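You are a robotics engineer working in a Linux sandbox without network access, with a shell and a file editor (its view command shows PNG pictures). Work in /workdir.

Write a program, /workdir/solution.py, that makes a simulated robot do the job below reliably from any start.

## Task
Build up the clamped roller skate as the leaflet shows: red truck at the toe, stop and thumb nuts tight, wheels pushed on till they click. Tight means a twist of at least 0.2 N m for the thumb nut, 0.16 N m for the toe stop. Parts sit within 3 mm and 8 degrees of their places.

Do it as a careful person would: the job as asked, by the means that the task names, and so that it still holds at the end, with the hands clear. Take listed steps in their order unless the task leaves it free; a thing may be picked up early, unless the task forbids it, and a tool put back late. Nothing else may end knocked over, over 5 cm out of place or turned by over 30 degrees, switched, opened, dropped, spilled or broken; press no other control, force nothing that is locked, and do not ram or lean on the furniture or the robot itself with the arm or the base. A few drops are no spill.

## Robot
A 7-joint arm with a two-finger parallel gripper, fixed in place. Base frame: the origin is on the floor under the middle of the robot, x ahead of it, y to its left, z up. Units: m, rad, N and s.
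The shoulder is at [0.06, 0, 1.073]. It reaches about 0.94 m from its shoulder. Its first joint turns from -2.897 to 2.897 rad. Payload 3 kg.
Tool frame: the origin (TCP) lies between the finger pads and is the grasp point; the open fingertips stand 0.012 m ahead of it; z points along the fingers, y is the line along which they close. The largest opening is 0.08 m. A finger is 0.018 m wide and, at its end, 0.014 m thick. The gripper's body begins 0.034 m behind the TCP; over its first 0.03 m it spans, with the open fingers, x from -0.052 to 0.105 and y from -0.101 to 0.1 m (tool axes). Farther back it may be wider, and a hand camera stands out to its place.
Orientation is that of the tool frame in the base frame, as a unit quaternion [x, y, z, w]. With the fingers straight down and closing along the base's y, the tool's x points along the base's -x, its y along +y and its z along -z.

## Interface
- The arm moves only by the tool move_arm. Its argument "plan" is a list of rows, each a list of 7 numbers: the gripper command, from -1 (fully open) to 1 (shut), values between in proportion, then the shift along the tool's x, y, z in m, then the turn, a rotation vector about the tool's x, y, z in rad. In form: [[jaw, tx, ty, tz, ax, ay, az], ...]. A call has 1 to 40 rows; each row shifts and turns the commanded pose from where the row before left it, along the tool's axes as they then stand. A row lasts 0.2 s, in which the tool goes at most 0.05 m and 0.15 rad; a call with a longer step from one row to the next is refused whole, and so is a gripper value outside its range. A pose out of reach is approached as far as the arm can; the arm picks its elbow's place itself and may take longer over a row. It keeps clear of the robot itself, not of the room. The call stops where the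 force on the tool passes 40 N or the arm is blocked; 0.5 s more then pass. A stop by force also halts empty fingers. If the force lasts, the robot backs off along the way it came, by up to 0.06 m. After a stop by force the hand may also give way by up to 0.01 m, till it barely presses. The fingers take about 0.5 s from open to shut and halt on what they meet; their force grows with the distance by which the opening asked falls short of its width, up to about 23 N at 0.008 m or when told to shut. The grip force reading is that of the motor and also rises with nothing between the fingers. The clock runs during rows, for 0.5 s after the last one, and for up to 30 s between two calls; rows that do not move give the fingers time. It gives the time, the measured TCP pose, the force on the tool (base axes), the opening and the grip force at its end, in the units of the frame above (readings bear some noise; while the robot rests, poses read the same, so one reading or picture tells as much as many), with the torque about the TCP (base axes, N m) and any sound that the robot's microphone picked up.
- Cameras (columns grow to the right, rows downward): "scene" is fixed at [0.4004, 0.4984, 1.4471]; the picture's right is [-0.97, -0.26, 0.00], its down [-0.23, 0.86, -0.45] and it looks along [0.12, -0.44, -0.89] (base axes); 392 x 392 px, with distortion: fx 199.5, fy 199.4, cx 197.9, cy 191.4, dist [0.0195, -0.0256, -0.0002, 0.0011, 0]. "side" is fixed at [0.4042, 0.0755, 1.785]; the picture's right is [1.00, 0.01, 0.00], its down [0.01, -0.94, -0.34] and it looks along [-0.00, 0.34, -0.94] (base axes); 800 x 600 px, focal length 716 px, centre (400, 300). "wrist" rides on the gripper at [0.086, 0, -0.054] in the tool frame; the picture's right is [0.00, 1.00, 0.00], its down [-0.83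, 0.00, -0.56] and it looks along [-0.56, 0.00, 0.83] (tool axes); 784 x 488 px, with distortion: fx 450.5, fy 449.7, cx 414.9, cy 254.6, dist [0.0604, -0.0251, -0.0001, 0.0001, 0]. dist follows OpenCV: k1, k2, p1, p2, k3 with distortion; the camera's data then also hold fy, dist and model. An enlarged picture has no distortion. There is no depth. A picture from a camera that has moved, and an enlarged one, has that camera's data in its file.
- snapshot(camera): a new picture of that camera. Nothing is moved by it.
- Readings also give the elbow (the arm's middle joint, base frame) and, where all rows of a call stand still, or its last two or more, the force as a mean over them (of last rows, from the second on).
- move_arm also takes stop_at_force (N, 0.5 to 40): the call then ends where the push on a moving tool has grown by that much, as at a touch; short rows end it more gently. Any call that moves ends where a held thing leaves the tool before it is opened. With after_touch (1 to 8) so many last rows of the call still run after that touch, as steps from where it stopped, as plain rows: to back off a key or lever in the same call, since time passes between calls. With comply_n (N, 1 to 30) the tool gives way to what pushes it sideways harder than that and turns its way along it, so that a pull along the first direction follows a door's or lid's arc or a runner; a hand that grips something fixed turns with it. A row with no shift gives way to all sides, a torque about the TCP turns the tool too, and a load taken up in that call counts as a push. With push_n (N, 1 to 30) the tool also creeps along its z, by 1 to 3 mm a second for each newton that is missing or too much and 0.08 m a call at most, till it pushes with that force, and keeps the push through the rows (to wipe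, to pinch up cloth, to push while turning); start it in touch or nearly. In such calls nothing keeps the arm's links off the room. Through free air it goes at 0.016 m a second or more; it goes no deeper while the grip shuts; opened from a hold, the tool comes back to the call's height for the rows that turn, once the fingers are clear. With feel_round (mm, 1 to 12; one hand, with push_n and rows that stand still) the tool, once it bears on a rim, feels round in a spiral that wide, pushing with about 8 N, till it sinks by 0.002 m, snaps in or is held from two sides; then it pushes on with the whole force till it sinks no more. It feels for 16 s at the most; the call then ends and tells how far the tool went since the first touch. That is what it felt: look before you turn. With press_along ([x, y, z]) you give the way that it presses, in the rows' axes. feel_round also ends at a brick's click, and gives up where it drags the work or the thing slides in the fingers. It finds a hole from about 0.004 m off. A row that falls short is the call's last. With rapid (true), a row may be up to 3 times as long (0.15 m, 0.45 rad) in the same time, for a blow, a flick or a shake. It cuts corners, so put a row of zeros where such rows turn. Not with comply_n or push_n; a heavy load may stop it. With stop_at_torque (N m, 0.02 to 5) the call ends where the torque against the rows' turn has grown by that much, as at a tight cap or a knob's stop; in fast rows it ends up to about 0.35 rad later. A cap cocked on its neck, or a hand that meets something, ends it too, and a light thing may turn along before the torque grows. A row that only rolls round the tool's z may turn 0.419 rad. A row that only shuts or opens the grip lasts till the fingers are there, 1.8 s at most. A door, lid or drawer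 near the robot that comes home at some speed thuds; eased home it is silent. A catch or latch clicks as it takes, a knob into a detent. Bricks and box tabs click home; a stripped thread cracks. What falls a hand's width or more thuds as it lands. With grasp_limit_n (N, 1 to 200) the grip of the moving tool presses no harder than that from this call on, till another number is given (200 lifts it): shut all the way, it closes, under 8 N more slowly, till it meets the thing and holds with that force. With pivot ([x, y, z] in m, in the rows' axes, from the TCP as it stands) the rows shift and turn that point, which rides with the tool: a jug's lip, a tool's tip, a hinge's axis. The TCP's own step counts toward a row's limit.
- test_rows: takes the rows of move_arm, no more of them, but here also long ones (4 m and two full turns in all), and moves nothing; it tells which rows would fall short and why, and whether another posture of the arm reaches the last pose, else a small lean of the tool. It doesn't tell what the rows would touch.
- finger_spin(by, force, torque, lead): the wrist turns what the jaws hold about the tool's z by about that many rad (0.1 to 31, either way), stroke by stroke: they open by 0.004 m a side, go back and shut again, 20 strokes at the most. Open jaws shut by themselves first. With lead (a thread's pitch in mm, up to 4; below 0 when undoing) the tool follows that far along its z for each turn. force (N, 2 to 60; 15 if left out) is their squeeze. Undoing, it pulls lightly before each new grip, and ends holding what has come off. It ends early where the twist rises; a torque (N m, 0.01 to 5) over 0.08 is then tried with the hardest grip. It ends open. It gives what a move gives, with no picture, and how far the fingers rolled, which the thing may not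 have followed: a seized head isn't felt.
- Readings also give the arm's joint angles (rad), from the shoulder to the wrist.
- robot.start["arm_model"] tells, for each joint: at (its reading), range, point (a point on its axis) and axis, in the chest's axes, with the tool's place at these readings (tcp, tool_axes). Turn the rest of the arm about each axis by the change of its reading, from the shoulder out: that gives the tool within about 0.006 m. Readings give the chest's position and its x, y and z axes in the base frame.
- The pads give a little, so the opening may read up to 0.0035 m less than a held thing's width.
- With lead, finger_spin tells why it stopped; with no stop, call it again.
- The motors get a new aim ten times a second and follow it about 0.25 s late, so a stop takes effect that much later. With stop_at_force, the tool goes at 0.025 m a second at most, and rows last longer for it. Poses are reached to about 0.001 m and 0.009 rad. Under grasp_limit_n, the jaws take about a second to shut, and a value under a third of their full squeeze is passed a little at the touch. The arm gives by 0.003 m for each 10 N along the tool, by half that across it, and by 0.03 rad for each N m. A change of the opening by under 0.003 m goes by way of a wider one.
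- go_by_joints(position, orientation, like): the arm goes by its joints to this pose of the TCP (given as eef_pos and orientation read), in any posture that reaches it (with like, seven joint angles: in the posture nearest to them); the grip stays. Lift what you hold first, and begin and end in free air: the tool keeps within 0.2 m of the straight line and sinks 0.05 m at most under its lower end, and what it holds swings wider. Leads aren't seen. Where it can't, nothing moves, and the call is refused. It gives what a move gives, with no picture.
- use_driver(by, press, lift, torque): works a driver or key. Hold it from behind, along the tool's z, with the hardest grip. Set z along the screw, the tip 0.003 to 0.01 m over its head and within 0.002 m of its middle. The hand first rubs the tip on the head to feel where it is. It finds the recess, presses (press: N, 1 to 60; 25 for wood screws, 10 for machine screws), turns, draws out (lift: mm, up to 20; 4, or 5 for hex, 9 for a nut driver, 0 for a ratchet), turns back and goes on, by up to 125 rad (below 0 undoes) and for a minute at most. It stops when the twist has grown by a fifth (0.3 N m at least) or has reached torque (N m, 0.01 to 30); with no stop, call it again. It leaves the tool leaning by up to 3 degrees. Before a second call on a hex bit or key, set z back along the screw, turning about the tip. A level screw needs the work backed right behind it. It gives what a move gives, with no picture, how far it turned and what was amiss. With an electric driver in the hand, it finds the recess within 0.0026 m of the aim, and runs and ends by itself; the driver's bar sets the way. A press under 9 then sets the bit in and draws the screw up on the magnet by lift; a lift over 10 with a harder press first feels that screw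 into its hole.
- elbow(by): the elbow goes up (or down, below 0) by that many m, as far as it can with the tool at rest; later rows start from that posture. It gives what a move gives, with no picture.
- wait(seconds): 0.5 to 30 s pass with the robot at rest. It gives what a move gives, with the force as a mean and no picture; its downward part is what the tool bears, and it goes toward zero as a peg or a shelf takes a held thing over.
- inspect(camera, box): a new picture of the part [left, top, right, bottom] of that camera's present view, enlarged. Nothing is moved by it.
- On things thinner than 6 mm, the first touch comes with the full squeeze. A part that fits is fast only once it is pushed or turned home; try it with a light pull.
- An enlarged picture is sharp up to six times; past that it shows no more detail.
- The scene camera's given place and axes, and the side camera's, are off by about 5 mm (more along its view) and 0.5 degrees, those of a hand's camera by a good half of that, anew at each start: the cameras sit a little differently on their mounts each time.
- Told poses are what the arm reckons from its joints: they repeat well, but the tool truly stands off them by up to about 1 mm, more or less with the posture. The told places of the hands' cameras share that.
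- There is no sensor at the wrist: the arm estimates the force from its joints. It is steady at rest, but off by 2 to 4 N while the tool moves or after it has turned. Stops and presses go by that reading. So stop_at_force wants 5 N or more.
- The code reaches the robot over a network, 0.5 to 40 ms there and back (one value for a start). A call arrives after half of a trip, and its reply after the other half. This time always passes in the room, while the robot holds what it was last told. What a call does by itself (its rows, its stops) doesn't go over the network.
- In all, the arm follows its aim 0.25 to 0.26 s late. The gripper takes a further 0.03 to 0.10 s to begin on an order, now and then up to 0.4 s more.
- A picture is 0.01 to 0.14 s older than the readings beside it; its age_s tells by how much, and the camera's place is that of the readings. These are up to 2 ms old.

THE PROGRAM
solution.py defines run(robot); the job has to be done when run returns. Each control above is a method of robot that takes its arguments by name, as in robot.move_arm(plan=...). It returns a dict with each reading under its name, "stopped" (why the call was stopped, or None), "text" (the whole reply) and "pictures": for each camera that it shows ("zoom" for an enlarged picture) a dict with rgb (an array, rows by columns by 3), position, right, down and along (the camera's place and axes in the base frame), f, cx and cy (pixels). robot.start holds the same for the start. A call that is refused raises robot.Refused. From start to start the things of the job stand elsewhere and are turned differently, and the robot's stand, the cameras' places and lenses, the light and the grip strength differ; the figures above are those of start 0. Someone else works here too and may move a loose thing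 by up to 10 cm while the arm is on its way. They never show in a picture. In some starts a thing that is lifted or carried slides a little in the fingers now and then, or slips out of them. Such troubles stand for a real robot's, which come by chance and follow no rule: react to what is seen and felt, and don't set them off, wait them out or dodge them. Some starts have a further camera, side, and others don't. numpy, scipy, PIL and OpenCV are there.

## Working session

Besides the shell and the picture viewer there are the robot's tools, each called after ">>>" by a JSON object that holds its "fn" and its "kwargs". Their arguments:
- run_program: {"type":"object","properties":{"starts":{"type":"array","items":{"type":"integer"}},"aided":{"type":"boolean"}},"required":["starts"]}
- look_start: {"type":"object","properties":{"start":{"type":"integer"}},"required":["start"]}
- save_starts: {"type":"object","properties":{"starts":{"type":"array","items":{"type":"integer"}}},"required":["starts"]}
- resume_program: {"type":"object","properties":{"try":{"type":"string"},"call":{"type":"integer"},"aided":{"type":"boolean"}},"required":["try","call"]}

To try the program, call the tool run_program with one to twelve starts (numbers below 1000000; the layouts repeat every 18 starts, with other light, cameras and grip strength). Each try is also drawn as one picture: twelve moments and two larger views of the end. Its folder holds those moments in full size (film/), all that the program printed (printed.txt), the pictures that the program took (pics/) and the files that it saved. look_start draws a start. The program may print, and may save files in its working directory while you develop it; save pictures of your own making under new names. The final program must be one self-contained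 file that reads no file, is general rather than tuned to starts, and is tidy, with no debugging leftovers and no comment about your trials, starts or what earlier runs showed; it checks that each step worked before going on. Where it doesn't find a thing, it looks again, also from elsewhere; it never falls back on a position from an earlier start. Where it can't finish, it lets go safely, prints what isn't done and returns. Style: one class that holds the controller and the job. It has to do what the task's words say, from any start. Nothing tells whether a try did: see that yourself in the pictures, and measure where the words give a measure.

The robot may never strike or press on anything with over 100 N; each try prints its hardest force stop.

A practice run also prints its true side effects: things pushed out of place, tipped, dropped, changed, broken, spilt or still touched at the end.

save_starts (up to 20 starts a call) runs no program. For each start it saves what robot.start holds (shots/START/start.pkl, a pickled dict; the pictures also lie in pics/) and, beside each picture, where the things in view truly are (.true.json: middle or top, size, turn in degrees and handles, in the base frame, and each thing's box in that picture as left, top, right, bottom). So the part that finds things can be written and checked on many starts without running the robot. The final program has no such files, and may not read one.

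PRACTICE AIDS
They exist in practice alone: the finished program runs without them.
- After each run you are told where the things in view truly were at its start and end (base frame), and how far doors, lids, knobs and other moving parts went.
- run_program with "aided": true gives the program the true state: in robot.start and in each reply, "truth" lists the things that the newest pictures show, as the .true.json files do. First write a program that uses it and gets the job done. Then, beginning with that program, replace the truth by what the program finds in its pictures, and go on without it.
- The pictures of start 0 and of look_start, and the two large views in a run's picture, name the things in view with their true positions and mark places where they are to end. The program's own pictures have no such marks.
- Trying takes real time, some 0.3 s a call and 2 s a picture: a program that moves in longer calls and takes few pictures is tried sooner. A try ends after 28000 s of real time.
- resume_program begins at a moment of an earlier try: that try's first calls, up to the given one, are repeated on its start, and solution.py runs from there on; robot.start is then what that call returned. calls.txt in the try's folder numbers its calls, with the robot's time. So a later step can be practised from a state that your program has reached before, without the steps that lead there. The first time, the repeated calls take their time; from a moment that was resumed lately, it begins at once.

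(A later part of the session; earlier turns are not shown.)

>>> {"fn": "run_program", "kwargs": {"starts": [1801,1802,1803,1804,1805,1806,1807,1808,1809], "aided": true}}

```text
start 1801: the program ran to its end; ended at 79 s after 61 calls; force stops 0; side effects: none; picture: runs/011_start1801/film.png
truly, at the start (base frame, m): cushion washer middle [0.638, 0.172, 0.76], turned -90.0 degrees; blue barrel cushion middle [0.624, 0.103, 0.746], turned 29.0 degrees; silver skate truck middle [0.707, 0.152, 0.758], turned -178.0 degrees; yellow cone cushion middle [0.746, 0.223, 0.754], turned -148.0 degrees; cushion washer middle [0.638, 0.227, 0.76], turned -90.0 degrees; cushion washer middle [0.638, -0.128, 0.76], turned -90.0 degrees; blue barrel cushion middle [0.556, -0.307, 0.746], turned -82.0 degrees; red skate truck middle [0.728, -0.075, 0.754], turned -109.0 degrees; yellow cone cushion middle [0.496, 0.093, 0.751], turned -70.0 degrees; cushion washer middle [0.638, -0.183, 0.76], turned -90.0 degrees; thumb nut middle [0.594, 0.351, 0.748], turned 147.0 degrees; skate wheel middle [0.492, 0.267, 0.776], turned 0.0 degrees; skate wheel middle [0.492, 0.187, 0.776], turned 0.0 degrees; thumb nut middle [0.573, -0.238, 0.756], turned -90.0 degrees; skate wheel middle [0.492, -0.143, 0.776], turned 0.0 degrees; skate wheel middle [0.492, -0.223, 0.776], turned 0.0 degrees
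truly, at the end (base frame, m): cushion washer middle [0.638, 0.172, 0.76], turned -90.0 degrees; blue barrel cushion middle [0.624, 0.103, 0.746], turned 29.0 degrees; silver skate truck middle [0.707, 0.152, 0.758], turned -178.0 degrees; yellow cone cushion middle [0.746, 0.223, 0.754], turned -148.0 degrees; cushion washer middle [0.638, 0.227, 0.76], turned -90.0 degrees; cushion washer middle [0.638, -0.128, 0.76], turned -90.0 degrees; blue barrel cushion middle [0.556, -0.307, 0.746], turned -82.0 degrees; red skate truck middle [0.728, -0.075, 0.754], turned -109.0 degrees; yellow cone cushion middle [0.496, 0.093, 0.751], turned -70.0 degrees; cushion washer middle [0.638, -0.183, 0.76], turned -90.0 degrees; thumb nut middle [0.594, 0.351, 0.748], turned 147.0 degrees; skate wheel middle [0.492, 0.267, 0.776], turned 0.0 degrees; skate wheel middle [0.492, 0.187, 0.776], turned 0.0 degrees; thumb nut middle [0.573, -0.238, 0.756], turned -90.0 degrees; skate wheel middle [0.492, -0.143, 0.776], turned 0.0 degrees; skate wheel middle [0.492, -0.223, 0.776], turned 0.0 degrees
[0.46, 0.35, 0.34] 0.65
skate [0.6128 0.0218 0.8695] 0.23 [-1.8   1.44  4.49] [0.6 1.8 0.8] 0.6

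start 1802: the program ran to its end; ended at 85 s after 65 calls; force stops 0; side effects: none; picture: runs/011_start1802/film.png
truly, at the start (base frame, m): cushion washer middle [0.212, 0.713, 0.76], turned -36.0 degrees; blue barrel cushion middle [0.32, 0.651, 0.754], turned -150.0 degrees; silver skate truck middle [0.321, 0.747, 0.754], turned 19.0 degrees; yellow cone cushion middle [0.145, 0.481, 0.746], turned -113.0 degrees; cushion washer middle [0.168, 0.745, 0.76], turned -36.0 degrees; cushion washer middle [0.453, 0.46, 0.76], turned -50.0 degrees; blue barrel cushion middle [0.364, 0.46, 0.746], turned -74.0 degrees; red skate truck middle [0.531, 0.57, 0.758], turned 4.0 degrees; yellow cone cushion middle [0.555, 0.295, 0.746], turned -150.0 degrees; cushion washer middle [0.489, 0.418, 0.76], turned -50.0 degrees; thumb nut middle [0.151, 0.687, 0.756], turned 38.0 degrees; skate wheel middle [0.05, 0.649, 0.776], turned 54.0 degrees; skate wheel middle [0.115, 0.603, 0.776], turned 54.0 degrees; thumb nut middle [0.508, 0.304, 0.753], turned 33.0 degrees; skate wheel middle [0.351, 0.355, 0.776], turned 40.0 degrees; skate wheel middle [0.402, 0.293, 0.776], turned 40.0 degrees
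truly, at the end (base frame, m): cushion washer middle [0.212, 0.713, 0.76], turned -36.0 degrees; blue barrel cushion middle [0.32, 0.651, 0.754], turned -150.0 degrees; silver skate truck middle [0.321, 0.747, 0.754], turned 19.0 degrees; yellow cone cushion middle [0.145, 0.481, 0.746], turned -113.0 degrees; cushion washer middle [0.168, 0.745, 0.76], turned -36.0 degrees; cushion washer middle [0.453, 0.46, 0.76], turned -50.0 degrees; blue barrel cushion middle [0.364, 0.46, 0.746], turned -74.0 degrees; red skate truck middle [0.531, 0.57, 0.758], turned 4.0 degrees; yellow cone cushion middle [0.555, 0.295, 0.746], turned -150.0 degrees; cushion washer middle [0.489, 0.418, 0.76], turned -50.0 degrees; thumb nut middle [0.151, 0.687, 0.756], turned 38.0 degrees; skate wheel middle [0.05, 0.649, 0.776], turned 54.0 degrees; skate wheel middle [0.115, 0.603, 0.776], turned 54.0 degrees; thumb nut middle [0.508, 0.304, 0.753], turned 33.0 degrees; skate wheel middle [0.351, 0.355, 0.776], turned 40.0 degrees; skate wheel middle [0.402, 0.293, 0.776], turned 40.0 degrees
[0.26, 0.26, 0.25] 0.17
[0.24, 0.23, 0.23] 0.13
[0.53, 0.37, 0.37] 0.75
skate [0.3109 0.5556 0.8694] 45.23 [0.57 0.52 1.59] [-0.1  0.5 -1.6] 0.59

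start 1803: the program ran to its end; ended at 79 s after 61 calls; force stops 0; side effects: none; picture: runs/011_start1803/film.png
truly, at the start (base frame, m): cushion washer middle [0.685, 0.354, 0.76], turned -90.0 degrees; blue barrel cushion middle [0.664, 0.56, 0.746], turned -139.0 degrees; silver skate truck middle [0.769, 0.311, 0.757], turned 61.0 degrees; yellow cone cushion middle [0.471, 0.19, 0.746], turned -18.0 degrees; cushion washer middle [0.685, 0.409, 0.76], turned -90.0 degrees; cushion washer middle [0.684, 0.078, 0.76], turned -92.0 degrees; blue barrel cushion middle [0.651, 0.164, 0.754], turned -58.0 degrees; red skate truck middle [0.767, 0.123, 0.757], turned -136.0 degrees; yellow cone cushion middle [0.763, -0.029, 0.754], turned -27.0 degrees; cushion washer middle [0.682, 0.023, 0.76], turned -92.0 degrees; thumb nut middle [0.651, 0.487, 0.756], turned 63.0 degrees; skate wheel middle [0.539, 0.45, 0.776], turned 0.0 degrees; skate wheel middle [0.539, 0.37, 0.776], turned 0.0 degrees; thumb nut middle [0.557, -0.093, 0.748], turned 77.0 degrees; skate wheel middle [0.537, 0.069, 0.776], turned -2.0 degrees; skate wheel middle [0.534, -0.011, 0.776], turned -2.0 degrees
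truly, at the end (base frame, m): cushion washer middle [0.685, 0.354, 0.76], turned -90.0 degrees; blue barrel cushion middle [0.664, 0.56, 0.746], turned -139.0 degrees; silver skate truck middle [0.769, 0.311, 0.757], turned 61.0 degrees; yellow cone cushion middle [0.471, 0.19, 0.746], turned -18.0 degrees; cushion washer middle [0.685, 0.409, 0.76], turned -90.0 degrees; cushion washer middle [0.684, 0.078, 0.76], turned -92.0 degrees; blue barrel cushion middle [0.651, 0.164, 0.754], turned -58.0 degrees; red skate truck middle [0.767, 0.123, 0.757], turned -136.0 degrees; yellow cone cushion middle [0.763, -0.029, 0.754], turned -27.0 degrees; cushion washer middle [0.682, 0.023, 0.76], turned -92.0 degrees; thumb nut middle [0.651, 0.487, 0.756], turned 63.0 degrees; skate wheel middle [0.539, 0.45, 0.776], turned 0.0 degrees; skate wheel middle [0.539, 0.37, 0.776], turned 0.0 degrees; thumb nut middle [0.557, -0.093, 0.748], turned 77.0 degrees; skate wheel middle [0.537, 0.069, 0.776], turned -2.0 degrees; skate wheel middle [0.534, -0.011, 0.776], turned -2.0 degrees
[0.58, 0.47, 0.38] 0.62
skate [0.6626 0.2217 0.8696] -0.14 [-0.06  2.62 -6.31] [ 5.3  1.3 -1.5] 0.51

start 1804: the program ran to its end; ended at 85 s after 65 calls; force stops 0; side effects: none; picture: runs/011_start1804/film.png
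truly, at the start (base frame, m): cushion washer middle [0.192, 0.571, 0.76], turned -4.0 degrees; blue barrel cushion middle [0.115, 0.616, 0.754], turned -16.0 degrees; silver skate truck middle [0.184, 0.721, 0.758], turned 122.0 degrees; yellow cone cushion middle [0.288, 0.654, 0.746], turned -75.0 degrees; cushion washer middle [0.137, 0.576, 0.76], turned -4.0 degrees; cushion washer middle [0.539, 0.564, 0.76], turned 7.0 degrees; blue barrel cushion middle [0.65, 0.513, 0.754], turned 79.0 degrees; red skate truck middle [0.585, 0.647, 0.771], turned 7.0 degrees; yellow cone cushion middle [0.316, 0.566, 0.754], turned 44.0 degrees; cushion washer middle [0.594, 0.571, 0.76], turned 7.0 degrees; thumb nut middle [0.109, 0.51, 0.756], turned -26.0 degrees; skate wheel middle [0.086, 0.433, 0.776], turned 86.0 degrees; skate wheel middle [0.166, 0.427, 0.776], turned 86.0 degrees; thumb nut middle [0.702, 0.466, 0.751], turned -63.0 degrees; skate wheel middle [0.572, 0.421, 0.776], turned 97.0 degrees; skate wheel middle [0.652, 0.431, 0.776], turned 97.0 degrees
truly, at the end (base frame, m): cushion washer middle [0.192, 0.571, 0.76], turned -4.0 degrees; blue barrel cushion middle [0.115, 0.616, 0.754], turned -16.0 degrees; silver skate truck middle [0.184, 0.721, 0.758], turned 122.0 degrees; yellow cone cushion middle [0.288, 0.654, 0.746], turned -75.0 degrees; cushion washer middle [0.137, 0.576, 0.76], turned -4.0 degrees; cushion washer middle [0.539, 0.564, 0.76], turned 7.0 degrees; blue barrel cushion middle [0.65, 0.513, 0.754], turned 79.0 degrees; red skate truck middle [0.585, 0.647, 0.771], turned 7.0 degrees; yellow cone cushion middle [0.316, 0.566, 0.754], turned 44.0 degrees; cushion washer middle [0.594, 0.571, 0.76], turned 7.0 degrees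; thumb nut middle [0.109, 0.51, 0.756], turned -26.0 degrees; skate wheel middle [0.086, 0.433, 0.776], turned 86.0 degrees; skate wheel middle [0.166, 0.427, 0.776], turned 86.0 degrees; thumb nut middle [0.702, 0.466, 0.751], turned -63.0 degrees; skate wheel middle [0.572, 0.421, 0.776], turned 97.0 degrees; skate wheel middle [0.652, 0.431, 0.776], turned 97.0 degrees
[0.29, 0.28, 0.28] 0.21
[0.3, 0.27, 0.25] 0.26
[0.35, 0.33, 0.3] 0.67
skate [0.3781 0.5626 0.8672] 89.89 [ 1.98  2.65 -4.65] [ 9.8 -3.1 -4.1] 0.53

start 1805: the program ran to its end; ended at 80 s after 61 calls; force stops 0; side effects: none; picture: runs/011_start1805/film.png
truly, at the start (base frame, m): cushion washer middle [0.391, 0.531, 0.76], turned -41.0 degrees; blue barrel cushion middle [0.169, 0.421, 0.746], turned -64.0 degrees; silver skate truck middle [0.515, 0.529, 0.757], turned -157.0 degrees; yellow cone cushion middle [0.334, 0.282, 0.746], turned -160.0 degrees; cushion washer middle [0.349, 0.567, 0.76], turned -41.0 degrees; cushion washer middle [0.606, 0.297, 0.76], turned -44.0 degrees; blue barrel cushion middle [0.632, 0.35, 0.754], turned -34.0 degrees; red skate truck middle [0.698, 0.314, 0.771], turned -44.0 degrees; yellow cone cushion middle [0.658, 0.383, 0.754], turned 97.0 degrees; cushion washer middle [0.646, 0.259, 0.76], turned -44.0 degrees; thumb nut middle [0.291, 0.555, 0.756], turned 126.0 degrees; skate wheel middle [0.224, 0.482, 0.776], turned 49.0 degrees; skate wheel middle [0.284, 0.43, 0.776], turned 49.0 degrees; thumb nut middle [0.641, 0.085, 0.748], turned -78.0 degrees; skate wheel middle [0.516, 0.181, 0.776], turned 46.0 degrees; skate wheel middle [0.574, 0.126, 0.776], turned 46.0 degrees
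truly, at the end (base frame, m): cushion washer middle [0.391, 0.531, 0.76], turned -41.0 degrees; blue barrel cushion middle [0.169, 0.421, 0.746], turned -64.0 degrees; silver skate truck middle [0.515, 0.529, 0.757], turned -157.0 degrees; yellow cone cushion middle [0.334, 0.282, 0.746], turned -160.0 degrees; cushion washer middle [0.349, 0.567, 0.76], turned -41.0 degrees; cushion washer middle [0.606, 0.297, 0.76], turned -44.0 degrees; blue barrel cushion middle [0.632, 0.35, 0.754], turned -34.0 degrees; red skate truck middle [0.698, 0.314, 0.771], turned -44.0 degrees; yellow cone cushion middle [0.658, 0.383, 0.754], turned 97.0 degrees; cushion washer middle [0.646, 0.259, 0.76], turned -44.0 degrees; thumb nut middle [0.291, 0.555, 0.756], turned 126.0 degrees; skate wheel middle [0.224, 0.482, 0.776], turned 49.0 degrees; skate wheel middle [0.284, 0.43, 0.776], turned 49.0 degrees; thumb nut middle [0.641, 0.085, 0.748], turned -78.0 degrees; skate wheel middle [0.516, 0.181, 0.776], turned 46.0 degrees; skate wheel middle [0.574, 0.126, 0.776], turned 46.0 degrees
[0.55, 0.44, 0.35] 0.74
skate [0.4891 0.3777 0.8681] 44.95 [ 1.75  0.01 -1.87] [ 3.  -3.3  3.6] 0.58

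start 1806: the program ran to its end; ended at 83 s after 63 calls; force stops 0; side effects: none; picture: runs/011_start1806/film.png
truly, at the start (base frame, m): cushion washer middle [0.64, 0.042, 0.76], turned -75.0 degrees; blue barrel cushion middle [0.743, 0.187, 0.754], turned -38.0 degrees; silver skate truck middle [0.699, 0.116, 0.771], turned -75.0 degrees; yellow cone cushion middle [0.526, -0.026, 0.751], turned -75.0 degrees; cushion washer middle [0.625, 0.095, 0.76], turned -75.0 degrees; cushion washer middle [0.673, -0.279, 0.76], turned -95.0 degrees; blue barrel cushion middle [0.576, -0.502, 0.746], turned 15.0 degrees; red skate truck middle [0.744, -0.341, 0.771], turned -95.0 degrees; yellow cone cushion middle [0.79, -0.168, 0.746], turned 92.0 degrees; cushion washer middle [0.668, -0.334, 0.76], turned -95.0 degrees; thumb nut middle [0.576, 0.138, 0.756], turned -110.0 degrees; skate wheel middle [0.474, 0.095, 0.776], turned 15.0 degrees; skate wheel middle [0.495, 0.018, 0.776], turned 15.0 degrees; thumb nut middle [0.686, -0.515, 0.748], turned 130.0 degrees; skate wheel middle [0.526, -0.281, 0.776], turned -5.0 degrees; skate wheel middle [0.519, -0.36, 0.776], turned -5.0 degrees
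truly, at the end (base frame, m): cushion washer middle [0.64, 0.042, 0.76], turned -75.0 degrees; blue barrel cushion middle [0.743, 0.187, 0.754], turned -38.0 degrees; silver skate truck middle [0.699, 0.116, 0.771], turned -75.0 degrees; yellow cone cushion middle [0.526, -0.026, 0.751], turned -75.0 degrees; cushion washer middle [0.625, 0.095, 0.76], turned -75.0 degrees; cushion washer middle [0.673, -0.279, 0.76], turned -95.0 degrees; blue barrel cushion middle [0.576, -0.502, 0.746], turned 15.0 degrees; red skate truck middle [0.744, -0.341, 0.771], turned -95.0 degrees; yellow cone cushion middle [0.79, -0.168, 0.746], turned 92.0 degrees; cushion washer middle [0.668, -0.334, 0.76], turned -95.0 degrees; thumb nut middle [0.576, 0.138, 0.756], turned -110.0 degrees; skate wheel middle [0.474, 0.095, 0.776], turned 15.0 degrees; skate wheel middle [0.495, 0.018, 0.776], turned 15.0 degrees; thumb nut middle [0.686, -0.515, 0.748], turned 130.0 degrees; skate wheel middle [0.526, -0.281, 0.776], turned -5.0 degrees; skate wheel middle [0.519, -0.36, 0.776], turned -5.0 degrees
[0.33, 0.32, 0.32] 0.1
[0.55, 0.35, 0.31] 0.66
skate [ 0.6131 -0.1267  0.8687] 0.35 [ 1.42 -0.62 -1.91] [ 2.6 -1.   0.1] 0.55

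start 1807: the program ran to its end; ended at 80 s after 61 calls; force stops 0; side effects: none; picture: runs/011_start1807/film.png
truly, at the start (base frame, m): cushion washer middle [0.651, 0.145, 0.76], turned -84.0 degrees; blue barrel cushion middle [0.791, -0.047, 0.746], turned 105.0 degrees; silver skate truck middle [0.777, 0.169, 0.762], turned -175.0 degrees; yellow cone cushion middle [0.453, 0.075, 0.746], turned -174.0 degrees; cushion washer middle [0.645, 0.199, 0.76], turned -84.0 degrees; cushion washer middle [0.631, -0.195, 0.76], turned -84.0 degrees; blue barrel cushion middle [0.437, -0.135, 0.746], turned 73.0 degrees; red skate truck middle [0.712, -0.242, 0.771], turned -84.0 degrees; yellow cone cushion middle [0.575, -0.114, 0.746], turned 69.0 degrees; cushion washer middle [0.636, -0.249, 0.76], turned -84.0 degrees; thumb nut middle [0.531, 0.282, 0.751], turned -59.0 degrees; skate wheel middle [0.495, 0.224, 0.776], turned 6.0 degrees; skate wheel middle [0.504, 0.144, 0.776], turned 6.0 degrees; thumb nut middle [0.556, -0.303, 0.756], turned -48.0 degrees; skate wheel middle [0.487, -0.225, 0.776], turned 6.0 degrees; skate wheel middle [0.495, -0.304, 0.776], turned 6.0 degrees
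truly, at the end (base frame, m): cushion washer middle [0.651, 0.145, 0.76], turned -84.0 degrees; blue barrel cushion middle [0.791, -0.047, 0.746], turned 105.0 degrees; silver skate truck middle [0.777, 0.169, 0.762], turned -175.0 degrees; yellow cone cushion middle [0.453, 0.075, 0.746], turned -174.0 degrees; cushion washer middle [0.645, 0.199, 0.76], turned -84.0 degrees; cushion washer middle [0.631, -0.195, 0.76], turned -84.0 degrees; blue barrel cushion middle [0.437, -0.135, 0.746], turned 73.0 degrees; red skate truck middle [0.712, -0.242, 0.771], turned -84.0 degrees; yellow cone cushion middle [0.575, -0.114, 0.746], turned 69.0 degrees; cushion washer middle [0.636, -0.249, 0.76], turned -84.0 degrees; thumb nut middle [0.531, 0.282, 0.751], turned -59.0 degrees; skate wheel middle [0.495, 0.224, 0.776], turned 6.0 degrees; skate wheel middle [0.504, 0.144, 0.776], turned 6.0 degrees; thumb nut middle [0.556, -0.303, 0.756], turned -48.0 degrees; skate wheel middle [0.487, -0.225, 0.776], turned 6.0 degrees; skate wheel middle [0.495, -0.304, 0.776], turned 6.0 degrees
[0.46, 0.35, 0.34] 0.65
skate [ 0.6129 -0.0267  0.8703] -0.01 [-0.42  1.71 -0.11] [ 5.2 -1.3  1.7] 0.6

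start 1808: the program ran to its end; ended at 78 s after 61 calls; force stops 0; side effects: none; picture: runs/011_start1808/film.png
truly, at the start (base frame, m): cushion washer middle [0.216, 0.594, 0.76], turned -52.0 degrees; blue barrel cushion middle [-0.006, 0.607, 0.751], turned -144.0 degrees; silver skate truck middle [0.296, 0.695, 0.762], turned 14.0 degrees; yellow cone cushion middle [0.39, 0.434, 0.746], turned 8.0 degrees; cushion washer middle [0.182, 0.637, 0.76], turned -52.0 degrees; cushion washer middle [0.436, 0.396, 0.76], turned -45.0 degrees; blue barrel cushion middle [0.511, 0.496, 0.754], turned -62.0 degrees; red skate truck middle [0.528, 0.411, 0.771], turned -45.0 degrees; yellow cone cushion middle [0.629, 0.453, 0.746], turned 92.0 degrees; cushion washer middle [0.474, 0.357, 0.76], turned -45.0 degrees; thumb nut middle [0.091, 0.655, 0.756], turned 60.0 degrees; skate wheel middle [0.042, 0.579, 0.776], turned 38.0 degrees; skate wheel middle [0.091, 0.516, 0.776], turned 38.0 degrees; thumb nut middle [0.585, 0.242, 0.748], turned 118.0 degrees; skate wheel middle [0.343, 0.282, 0.776], turned 45.0 degrees; skate wheel middle [0.399, 0.225, 0.776], turned 45.0 degrees
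truly, at the end (base frame, m): cushion washer middle [0.216, 0.594, 0.76], turned -52.0 degrees; blue barrel cushion middle [-0.006, 0.607, 0.751], turned -144.0 degrees; silver skate truck middle [0.296, 0.695, 0.762], turned 14.0 degrees; yellow cone cushion middle [0.39, 0.434, 0.746], turned 8.0 degrees; cushion washer middle [0.182, 0.637, 0.76], turned -52.0 degrees; cushion washer middle [0.436, 0.396, 0.76], turned -45.0 degrees; blue barrel cushion middle [0.511, 0.496, 0.754], turned -62.0 degrees; red skate truck middle [0.528, 0.411, 0.771], turned -45.0 degrees; yellow cone cushion middle [0.629, 0.453, 0.746], turned 92.0 degrees; cushion washer middle [0.474, 0.357, 0.76], turned -45.0 degrees; thumb nut middle [0.091, 0.655, 0.756], turned 60.0 degrees; skate wheel middle [0.042, 0.579, 0.776], turned 38.0 degrees; skate wheel middle [0.091, 0.516, 0.776], turned 38.0 degrees; thumb nut middle [0.585, 0.242, 0.748], turned 118.0 degrees; skate wheel middle [0.343, 0.282, 0.776], turned 45.0 degrees; skate wheel middle [0.399, 0.225, 0.776], turned 45.0 degrees
[0.31, 0.31, 0.29] 0.75
skate [0.3091 0.4781 0.8719] 45.82 [0.93 2.57 2.44] [ 1.9 -5.6 -1.4] 0.2

start 1809: the program ran to its end; ended at 77 s after 61 calls; force stops 0; side effects: none; picture: runs/011_start1809/film.png
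truly, at the start (base frame, m): cushion washer middle [0.506, 0.396, 0.76], turned -45.0 degrees; blue barrel cushion middle [0.312, 0.459, 0.746], turned 92.0 degrees; silver skate truck middle [0.683, 0.471, 0.754], turned 123.0 degrees; yellow cone cushion middle [0.446, 0.363, 0.754], turned -90.0 degrees; cushion washer middle [0.467, 0.435, 0.76], turned -45.0 degrees; cushion washer middle [0.694, 0.175, 0.76], turned -49.0 degrees; blue barrel cushion middle [0.559, 0.328, 0.754], turned 161.0 degrees; red skate truck middle [0.714, 0.248, 0.757], turned -81.0 degrees; yellow cone cushion middle [0.818, 0.109, 0.754], turned -164.0 degrees; cushion washer middle [0.73, 0.133, 0.76], turned -49.0 degrees; thumb nut middle [0.351, 0.428, 0.756], turned -169.0 degrees; skate wheel middle [0.336, 0.36, 0.776], turned 45.0 degrees; skate wheel middle [0.392, 0.303, 0.776], turned 45.0 degrees; thumb nut middle [0.831, 0.001, 0.748], turned -81.0 degrees; skate wheel middle [0.594, 0.067, 0.776], turned 41.0 degrees; skate wheel middle [0.647, 0.007, 0.776], turned 41.0 degrees
truly, at the end (base frame, m): cushion washer middle [0.506, 0.396, 0.76], turned -45.0 degrees; blue barrel cushion middle [0.312, 0.459, 0.746], turned 92.0 degrees; silver skate truck middle [0.683, 0.471, 0.754], turned 123.0 degrees; yellow cone cushion middle [0.446, 0.363, 0.754], turned -90.0 degrees; cushion washer middle [0.467, 0.435, 0.76], turned -45.0 degrees; cushion washer middle [0.694, 0.175, 0.76], turned -49.0 degrees; blue barrel cushion middle [0.559, 0.328, 0.754], turned 161.0 degrees; red skate truck middle [0.714, 0.248, 0.757], turned -81.0 degrees; yellow cone cushion middle [0.818, 0.109, 0.754], turned -164.0 degrees; cushion washer middle [0.73, 0.133, 0.76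], turned -49.0 degrees; thumb nut middle [0.351, 0.428, 0.756], turned -169.0 degrees; skate wheel middle [0.336, 0.36, 0.776], turned 45.0 degrees; skate wheel middle [0.392, 0.303, 0.776], turned 45.0 degrees; thumb nut middle [0.831, 0.001, 0.748], turned -81.0 degrees; skate wheel middle [0.594, 0.067, 0.776], turned 41.0 degrees; skate wheel middle [0.647, 0.007, 0.776], turned 41.0 degrees
[0.45, 0.36, 0.34] 0.68
skate [0.5945 0.2723 0.8685] 44.85 [-0.37 -0.39 -3.39] [ 7.1  2.7 -1. ] 0.61
```

>>> {"fn": "run_program", "kwargs": {"starts": [1810,1811,1812,1813,1814,1815,1816,1817], "aided": true}}

```text
start 1810: the program ran to its end; ended at 82 s after 61 calls; force stops 0; side effects: none; picture: runs/012_start1810/film.png
truly, at the start (base frame, m): cushion washer middle [0.463, 0.416, 0.76], turned -49.0 degrees; blue barrel cushion middle [0.391, 0.494, 0.754], turned -73.0 degrees; silver skate truck middle [0.535, 0.469, 0.762], turned -64.0 degrees; yellow cone cushion middle [0.49, 0.329, 0.746], turned 178.0 degrees; cushion washer middle [0.427, 0.458, 0.76], turned -49.0 degrees; cushion washer middle [0.732, 0.147, 0.76], turned -41.0 degrees; blue barrel cushion middle [0.773, -0.001, 0.754], turned 151.0 degrees; red skate truck middle [0.774, 0.312, 0.754], turned -81.0 degrees; yellow cone cushion middle [0.456, 0.278, 0.746], turned -128.0 degrees; cushion washer middle [0.773, 0.111, 0.76], turned -41.0 degrees; thumb nut middle [0.359, 0.463, 0.756], turned 141.0 degrees; skate wheel middle [0.291, 0.392, 0.776], turned 41.0 degrees; skate wheel middle [0.343, 0.332, 0.776], turned 41.0 degrees; thumb nut middle [0.734, 0.075, 0.756], turned -126.0 degrees; skate wheel middle [0.647, 0.027, 0.776], turned 49.0 degrees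; skate wheel middle [0.707, -0.026, 0.776], turned 49.0 degrees
truly, at the end (base frame, m): cushion washer middle [0.463, 0.416, 0.76], turned -49.0 degrees; blue barrel cushion middle [0.391, 0.494, 0.754], turned -73.0 degrees; silver skate truck middle [0.535, 0.469, 0.762], turned -64.0 degrees; yellow cone cushion middle [0.49, 0.329, 0.746], turned 178.0 degrees; cushion washer middle [0.427, 0.458, 0.76], turned -49.0 degrees; cushion washer middle [0.732, 0.147, 0.76], turned -41.0 degrees; blue barrel cushion middle [0.773, -0.001, 0.754], turned 151.0 degrees; red skate truck middle [0.774, 0.312, 0.754], turned -81.0 degrees; yellow cone cushion middle [0.456, 0.278, 0.746], turned -128.0 degrees; cushion washer middle [0.773, 0.111, 0.76], turned -41.0 degrees; thumb nut middle [0.359, 0.463, 0.756], turned 141.0 degrees; skate wheel middle [0.291, 0.392, 0.776], turned 41.0 degrees; skate wheel middle [0.343, 0.332, 0.776], turned 41.0 degrees; thumb nut middle [0.734, 0.075, 0.756], turned -126.0 degrees; skate wheel middle [0.647, 0.027, 0.776], turned 49.0 degrees; skate wheel middle [0.707, -0.026, 0.776], turned 49.0 degrees
[0.52, 0.35, 0.32] 0.61
skate [0.5942 0.2726 0.8694] 45.03 [ 0.48  0.65 -2.51] [ 7.1  6.7 -0.1] 0.57

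start 1811: the program ran to its end; ended at 83 s after 63 calls; force stops 0; side effects: none; picture: runs/012_start1811/film.png
truly, at the start (base frame, m): cushion washer middle [0.668, 0.119, 0.76], turned -87.0 degrees; blue barrel cushion middle [0.537, -0.152, 0.75], turned -74.0 degrees; silver skate truck middle [0.74, 0.056, 0.754], turned -130.0 degrees; yellow cone cushion middle [0.555, 0.038, 0.746], turned -178.0 degrees; cushion washer middle [0.665, 0.174, 0.76], turned -87.0 degrees; cushion washer middle [0.638, -0.228, 0.76], turned -90.0 degrees; blue barrel cushion middle [0.704, -0.327, 0.754], turned -113.0 degrees; red skate truck middle [0.728, -0.162, 0.754], turned -89.0 degrees; yellow cone cushion middle [0.517, -0.395, 0.746], turned 19.0 degrees; cushion washer middle [0.638, -0.283, 0.76], turned -90.0 degrees; thumb nut middle [0.614, 0.186, 0.756], turned -159.0 degrees; skate wheel middle [0.518, 0.207, 0.776], turned 3.0 degrees; skate wheel middle [0.521, 0.127, 0.776], turned 3.0 degrees; thumb nut middle [0.562, -0.45, 0.748], turned 78.0 degrees; skate wheel middle [0.492, -0.243, 0.776], turned 0.0 degrees; skate wheel middle [0.492, -0.323, 0.776], turned 0.0 degrees
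truly, at the end (base frame, m): cushion washer middle [0.668, 0.119, 0.76], turned -87.0 degrees; blue barrel cushion middle [0.537, -0.152, 0.75], turned -74.0 degrees; silver skate truck middle [0.74, 0.056, 0.754], turned -130.0 degrees; yellow cone cushion middle [0.555, 0.038, 0.746], turned -178.0 degrees; cushion washer middle [0.665, 0.174, 0.76], turned -87.0 degrees; cushion washer middle [0.638, -0.228, 0.76], turned -90.0 degrees; blue barrel cushion middle [0.704, -0.327, 0.754], turned -113.0 degrees; red skate truck middle [0.728, -0.162, 0.754], turned -89.0 degrees; yellow cone cushion middle [0.517, -0.395, 0.746], turned 19.0 degrees; cushion washer middle [0.638, -0.283, 0.76], turned -90.0 degrees; thumb nut middle [0.614, 0.186, 0.756], turned -159.0 degrees; skate wheel middle [0.518, 0.207, 0.776], turned 3.0 degrees; skate wheel middle [0.521, 0.127, 0.776], turned 3.0 degrees; thumb nut middle [0.562, -0.45, 0.748], turned 78.0 degrees; skate wheel middle [0.492, -0.243, 0.776], turned 0.0 degrees; skate wheel middle [0.492, -0.323, 0.776], turned 0.0 degrees
[0.37, 0.35, 0.34] 0.18
[0.56, 0.39, 0.35] 0.75
skate [ 0.6128 -0.0779  0.8689] -0.05 [1.61 1.11 1.47] [3.4 3.6 0.5] 0.57

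start 1812: the program ran to its end; ended at 89 s after 65 calls; force stops 0; side effects: none; picture: runs/012_start1812/film.png
truly, at the start (base frame, m): cushion washer middle [0.122, 0.466, 0.76], turned -1.0 degrees; blue barrel cushion middle [0.153, 0.58, 0.754], turned 172.0 degrees; silver skate truck middle [0.069, 0.543, 0.771], turned -1.0 degrees; yellow cone cushion middle [0.175, 0.513, 0.746], turned -19.0 degrees; cushion washer middle [0.067, 0.467, 0.76], turned -1.0 degrees; cushion washer middle [0.407, 0.477, 0.76], turned 2.0 degrees; blue barrel cushion middle [0.641, 0.404, 0.746], turned 157.0 degrees; red skate truck middle [0.448, 0.637, 0.757], turned 167.0 degrees; yellow cone cushion middle [0.213, 0.416, 0.754], turned -144.0 degrees; cushion washer middle [0.462, 0.479, 0.76], turned 2.0 degrees; thumb nut middle [-0.009, 0.427, 0.756], turned 48.0 degrees; skate wheel middle [0.025, 0.322, 0.776], turned 89.0 degrees; skate wheel middle [0.105, 0.32, 0.776], turned 89.0 degrees; thumb nut middle [0.544, 0.403, 0.756], turned -104.0 degrees; skate wheel middle [0.428, 0.331, 0.776], turned 92.0 degrees; skate wheel middle [0.508, 0.335, 0.776], turned 92.0 degrees
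truly, at the end (base frame, m): cushion washer middle [0.122, 0.466, 0.76], turned -1.0 degrees; blue barrel cushion middle [0.153, 0.58, 0.754], turned 172.0 degrees; silver skate truck middle [0.069, 0.543, 0.771], turned -1.0 degrees; yellow cone cushion middle [0.175, 0.513, 0.746], turned -19.0 degrees; cushion washer middle [0.067, 0.467, 0.76], turned -1.0 degrees; cushion washer middle [0.407, 0.477, 0.76], turned 2.0 degrees; blue barrel cushion middle [0.641, 0.404, 0.746], turned 157.0 degrees; red skate truck middle [0.448, 0.637, 0.757], turned 167.0 degrees; yellow cone cushion middle [0.213, 0.416, 0.754], turned -144.0 degrees; cushion washer middle [0.462, 0.479, 0.76], turned 2.0 degrees; thumb nut middle [-0.009, 0.427, 0.756], turned 48.0 degrees; skate wheel middle [0.025, 0.322, 0.776], turned 89.0 degrees; skate wheel middle [0.105, 0.32, 0.776], turned 89.0 degrees; thumb nut middle [0.544, 0.403, 0.756], turned -104.0 degrees; skate wheel middle [0.428, 0.331, 0.776], turned 92.0 degrees; skate wheel middle [0.508, 0.335, 0.776], turned 92.0 degrees
[0.3, 0.29, 0.28] 0.08
[0.3, 0.27, 0.25] 0.22
[0.44, 0.33, 0.32] 0.64
skate [0.2785 0.4638 0.8689] 89.96 [-0.88 -0.87  1.42] [ 0.4 -0.3  1.5] 0.63

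start 1813: the program ran to its end; ended at 75 s after 61 calls; force stops 0; side effects: none; picture: runs/012_start1813/film.png
truly, at the start (base frame, m): cushion washer middle [0.331, 0.555, 0.76], turned -40.0 degrees; blue barrel cushion middle [0.217, 0.563, 0.754], turned 174.0 degrees; silver skate truck middle [0.338, 0.649, 0.771], turned -40.0 degrees; yellow cone cushion middle [0.106, 0.623, 0.746], turned 33.0 degrees; cushion washer middle [0.289, 0.59, 0.76], turned -40.0 degrees; cushion washer middle [0.491, 0.323, 0.76], turned -45.0 degrees; blue barrel cushion middle [0.673, 0.302, 0.752], turned 19.0 degrees; red skate truck middle [0.625, 0.398, 0.757], turned 90.0 degrees; yellow cone cushion middle [0.508, 0.369, 0.754], turned 12.0 degrees; cushion washer middle [0.53, 0.284, 0.76], turned -45.0 degrees; thumb nut middle [0.187, 0.598, 0.756], turned 127.0 degrees; skate wheel middle [0.164, 0.504, 0.776], turned 50.0 degrees; skate wheel middle [0.226, 0.453, 0.776], turned 50.0 degrees; thumb nut middle [0.578, 0.175, 0.748], turned 61.0 degrees; skate wheel middle [0.398, 0.208, 0.776], turned 45.0 degrees; skate wheel middle [0.455, 0.152, 0.776], turned 45.0 degrees
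truly, at the end (base frame, m): cushion washer middle [0.331, 0.555, 0.76], turned -40.0 degrees; blue barrel cushion middle [0.217, 0.563, 0.754], turned 174.0 degrees; silver skate truck middle [0.338, 0.649, 0.771], turned -40.0 degrees; yellow cone cushion middle [0.106, 0.623, 0.746], turned 33.0 degrees; cushion washer middle [0.289, 0.59, 0.76], turned -40.0 degrees; cushion washer middle [0.491, 0.323, 0.76], turned -45.0 degrees; blue barrel cushion middle [0.673, 0.302, 0.752], turned 19.0 degrees; red skate truck middle [0.625, 0.398, 0.757], turned 90.0 degrees; yellow cone cushion middle [0.508, 0.369, 0.754], turned 12.0 degrees; cushion washer middle [0.53, 0.284, 0.76], turned -45.0 degrees; thumb nut middle [0.187, 0.598, 0.756], turned 127.0 degrees; skate wheel middle [0.164, 0.504, 0.776], turned 50.0 degrees; skate wheel middle [0.226, 0.453, 0.776], turned 50.0 degrees; thumb nut middle [0.578, 0.175, 0.748], turned 61.0 degrees; skate wheel middle [0.398, 0.208, 0.776], turned 45.0 degrees; skate wheel middle [0.455, 0.152, 0.776], turned 45.0 degrees
[0.56, 0.46, 0.34] 0.68
skate [0.3824 0.4131 0.8703] 44.96 [-0.48  1.11 -3.74] [ 2.6 -2.7  0.4] 0.64

start 1814: the program ran to its end; ended at 78 s after 63 calls; force stops 0; side effects: none; picture: runs/012_start1814/film.png
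truly, at the start (base frame, m): cushion washer middle [0.654, 0.063, 0.76], turned -87.0 degrees; blue barrel cushion middle [0.771, -0.165, 0.746], turned -171.0 degrees; silver skate truck middle [0.767, 0.003, 0.754], turned -175.0 degrees; yellow cone cushion middle [0.429, -0.05, 0.746], turned -49.0 degrees; cushion washer middle [0.652, 0.118, 0.76], turned -87.0 degrees; cushion washer middle [0.629, -0.273, 0.76], turned -90.0 degrees; blue barrel cushion middle [0.431, -0.169, 0.746], turned 98.0 degrees; red skate truck middle [0.705, -0.328, 0.771], turned -90.0 degrees; yellow cone cushion middle [0.779, -0.45, 0.746], turned 84.0 degrees; cushion washer middle [0.629, -0.328, 0.76], turned -90.0 degrees; thumb nut middle [0.585, 0.171, 0.756], turned -87.0 degrees; skate wheel middle [0.504, 0.152, 0.776], turned 3.0 degrees; skate wheel middle [0.508, 0.073, 0.776], turned 3.0 degrees; thumb nut middle [0.484, -0.487, 0.748], turned -91.0 degrees; skate wheel middle [0.483, -0.288, 0.776], turned 0.0 degrees; skate wheel middle [0.483, -0.368, 0.776], turned 0.0 degrees
truly, at the end (base frame, m): cushion washer middle [0.654, 0.063, 0.76], turned -87.0 degrees; blue barrel cushion middle [0.771, -0.165, 0.746], turned -171.0 degrees; silver skate truck middle [0.767, 0.003, 0.754], turned -175.0 degrees; yellow cone cushion middle [0.429, -0.05, 0.746], turned -49.0 degrees; cushion washer middle [0.652, 0.118, 0.76], turned -87.0 degrees; cushion washer middle [0.629, -0.273, 0.76], turned -90.0 degrees; blue barrel cushion middle [0.431, -0.169, 0.746], turned 98.0 degrees; red skate truck middle [0.705, -0.328, 0.771], turned -90.0 degrees; yellow cone cushion middle [0.779, -0.45, 0.746], turned 84.0 degrees; cushion washer middle [0.629,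 -0.328, 0.76], turned -90.0 degrees; thumb nut middle [0.585, 0.171, 0.756], turned -87.0 degrees; skate wheel middle [0.504, 0.152, 0.776], turned 3.0 degrees; skate wheel middle [0.508, 0.073, 0.776], turned 3.0 degrees; thumb nut middle [0.484, -0.487, 0.748], turned -91.0 degrees; skate wheel middle [0.483, -0.288, 0.776], turned 0.0 degrees; skate wheel middle [0.483, -0.368, 0.776], turned 0.0 degrees
[0.33, 0.31, 0.31] 0.2
[0.53, 0.38, 0.33] 0.76
skate [ 0.6125 -0.1281  0.8684] -0.23 [2.17 3.25 0.81] [5.3 0.3 0.4] 0.63

start 1815: the program ran to its end; ended at 77 s after 60 calls; force stops 0; side effects: none; picture: runs/012_start1815/film.png
truly, at the start (base frame, m): cushion washer middle [0.585, 0.206, 0.76], turned -42.0 degrees; blue barrel cushion middle [0.386, 0.267, 0.746], turned 63.0 degrees; silver skate truck middle [0.744, 0.239, 0.754], turned 127.0 degrees; yellow cone cushion middle [0.807, 0.176, 0.746], turned 114.0 degrees; cushion washer middle [0.545, 0.243, 0.76], turned -42.0 degrees; cushion washer middle [0.773, -0.031, 0.76], turned -48.0 degrees; blue barrel cushion middle [0.491, 0.015, 0.746], turned -55.0 degrees; red skate truck middle [0.867, -0.021, 0.771], turned -48.0 degrees; yellow cone cushion middle [0.83, 0.132, 0.746], turned -170.0 degrees; cushion washer middle [0.81, -0.072, 0.76], turned -48.0 degrees; thumb nut middle [0.48, 0.249, 0.756], turned -36.0 degrees; skate wheel middle [0.417, 0.161, 0.776], turned 48.0 degrees; skate wheel middle [0.476, 0.108, 0.776], turned 48.0 degrees; thumb nut middle [0.861, -0.224, 0.748], turned -55.0 degrees; skate wheel middle [0.675, -0.14, 0.776], turned 42.0 degrees; skate wheel middle [0.729, -0.2, 0.776], turned 42.0 degrees
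truly, at the end (base frame, m): cushion washer middle [0.585, 0.206, 0.76], turned -42.0 degrees; blue barrel cushion middle [0.386, 0.267, 0.746], turned 63.0 degrees; silver skate truck middle [0.744, 0.239, 0.754], turned 127.0 degrees; yellow cone cushion middle [0.807, 0.176, 0.746], turned 114.0 degrees; cushion washer middle [0.545, 0.243, 0.76], turned -42.0 degrees; cushion washer middle [0.773, -0.031, 0.76], turned -48.0 degrees; blue barrel cushion middle [0.491, 0.015, 0.746], turned -55.0 degrees; red skate truck middle [0.867, -0.021, 0.771], turned -48.0 degrees; yellow cone cushion middle [0.83, 0.132, 0.746], turned -170.0 degrees; cushion washer middle [0.81, -0.072, 0.76], turned -48.0 degrees; thumb nut middle [0.48, 0.249, 0.756], turned -36.0 degrees; skate wheel middle [0.417, 0.161, 0.776], turned 48.0 degrees; skate wheel middle [0.476, 0.108, 0.776], turned 48.0 degrees; thumb nut middle [0.861, -0.224, 0.748], turned -55.0 degrees; skate wheel middle [0.675, -0.14, 0.776], turned 42.0 degrees; skate wheel middle [0.729, -0.2, 0.776], turned 42.0 degrees
[0.33, 0.28, 0.28] 0.71
skate [0.6659 0.0599 0.8684] 44.93 [-1.49  2.73 -2.31] [ 1.2 -4.5  0.8] 0.62

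start 1816: the program ran to its end; ended at 76 s after 61 calls; force stops 0; side effects: none; picture: runs/012_start1816/film.png
truly, at the start (base frame, m): cushion washer middle [0.577, 0.396, 0.76], turned -45.0 degrees; blue barrel cushion middle [0.688, 0.49, 0.752], turned -173.0 degrees; silver skate truck middle [0.592, 0.489, 0.771], turned -45.0 degrees; yellow cone cushion middle [0.283, 0.435, 0.746], turned 107.0 degrees; cushion washer middle [0.538, 0.435, 0.76], turned -45.0 degrees; cushion washer middle [0.765, 0.176, 0.76], turned -45.0 degrees; blue barrel cushion middle [0.599, 0.321, 0.746], turned -174.0 degrees; red skate truck middle [0.858, 0.19, 0.771], turned -45.0 degrees; yellow cone cushion middle [0.802, 0.37, 0.746], turned -75.0 degrees; cushion washer middle [0.803, 0.137, 0.76], turned -45.0 degrees; thumb nut middle [0.525, 0.599, 0.748], turned 179.0 degrees; skate wheel middle [0.406, 0.36, 0.776], turned 45.0 degrees; skate wheel middle [0.463, 0.303, 0.776], turned 45.0 degrees; thumb nut middle [0.821, -0.026, 0.748], turned -84.0 degrees; skate wheel middle [0.671, 0.063, 0.776], turned 45.0 degrees; skate wheel middle [0.727, 0.006, 0.776], turned 45.0 degrees
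truly, at the end (base frame, m): cushion washer middle [0.577, 0.396, 0.76], turned -45.0 degrees; blue barrel cushion middle [0.688, 0.49, 0.752], turned -173.0 degrees; silver skate truck middle [0.592, 0.489, 0.771], turned -45.0 degrees; yellow cone cushion middle [0.283, 0.435, 0.746], turned 107.0 degrees; cushion washer middle [0.538, 0.435, 0.76], turned -45.0 degrees; cushion washer middle [0.765, 0.176, 0.76], turned -45.0 degrees; blue barrel cushion middle [0.599, 0.321, 0.746], turned -174.0 degrees; red skate truck middle [0.858, 0.19, 0.771], turned -45.0 degrees; yellow cone cushion middle [0.802, 0.37, 0.746], turned -75.0 degrees; cushion washer middle [0.803, 0.137, 0.76], turned -45.0 degrees; thumb nut middle [0.525, 0.599, 0.748], turned 179.0 degrees; skate wheel middle [0.406, 0.36, 0.776], turned 45.0 degrees; skate wheel middle [0.463, 0.303, 0.776], turned 45.0 degrees; thumb nut middle [0.821, -0.026, 0.748], turned -84.0 degrees; skate wheel middle [0.671, 0.063, 0.776], turned 45.0 degrees; skate wheel middle [0.727, 0.006, 0.776], turned 45.0 degrees
[0.48, 0.41, 0.37] 0.65
skate [0.6645 0.2722 0.8693] 45.1 [-1.34  2.06  5.94] [-1.2 -4.6 -0.5] 0.64

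start 1817: the program ran to its end; ended at 82 s after 61 calls; force stops 0; side effects: none; picture: runs/012_start1817/film.png
truly, at the start (base frame, m): cushion washer middle [0.24, 0.464, 0.76], turned -3.0 degrees; blue barrel cushion middle [0.449, 0.464, 0.752], turned -117.0 degrees; silver skate truck middle [0.259, 0.538, 0.762], turned 176.0 degrees; yellow cone cushion middle [0.322, 0.389, 0.754], turned -112.0 degrees; cushion washer middle [0.185, 0.467, 0.76], turned -3.0 degrees; cushion washer middle [0.528, 0.488, 0.76], turned 0.0 degrees; blue barrel cushion middle [0.312, 0.296, 0.746], turned -75.0 degrees; red skate truck middle [0.448, 0.618, 0.754], turned -140.0 degrees; yellow cone cushion middle [0.422, 0.293, 0.746], turned -122.0 degrees; cushion washer middle [0.583, 0.488, 0.76], turned 0.0 degrees; thumb nut middle [0.049, 0.323, 0.748], turned -172.0 degrees; skate wheel middle [0.137, 0.323, 0.776], turned 87.0 degrees; skate wheel middle [0.217, 0.319, 0.776], turned 87.0 degrees; thumb nut middle [0.678, 0.392, 0.751], turned -80.0 degrees; skate wheel middle [0.543, 0.342, 0.776], turned 90.0 degrees; skate wheel middle [0.623, 0.342, 0.776], turned 90.0 degrees
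truly, at the end (base frame, m): cushion washer middle [0.24, 0.464, 0.76], turned -3.0 degrees; blue barrel cushion middle [0.449, 0.464, 0.752], turned -117.0 degrees; silver skate truck middle [0.259, 0.538, 0.762], turned 176.0 degrees; yellow cone cushion middle [0.322, 0.389, 0.754], turned -112.0 degrees; cushion washer middle [0.185, 0.467, 0.76], turned -3.0 degrees; cushion washer middle [0.528, 0.488, 0.76], turned 0.0 degrees; blue barrel cushion middle [0.312, 0.296, 0.746], turned -75.0 degrees; red skate truck middle [0.448, 0.618, 0.754], turned -140.0 degrees; yellow cone cushion middle [0.422, 0.293, 0.746], turned -122.0 degrees; cushion washer middle [0.583, 0.488, 0.76], turned 0.0 degrees; thumb nut middle [0.049, 0.323, 0.748], turned -172.0 degrees; skate wheel middle [0.137, 0.323, 0.776], turned 87.0 degrees; skate wheel middle [0.217, 0.319, 0.776], turned 87.0 degrees; thumb nut middle [0.678, 0.392, 0.751], turned -80.0 degrees; skate wheel middle [0.543, 0.342, 0.776], turned 90.0 degrees; skate wheel middle [0.623, 0.342, 0.776], turned 90.0 degrees
[0.4, 0.35, 0.33] 0.75
skate [0.3783 0.463  0.8689] 89.89 [-0.05 -0.42 -2.79] [ 4.9 -0.4 -2.3] 0.58
```

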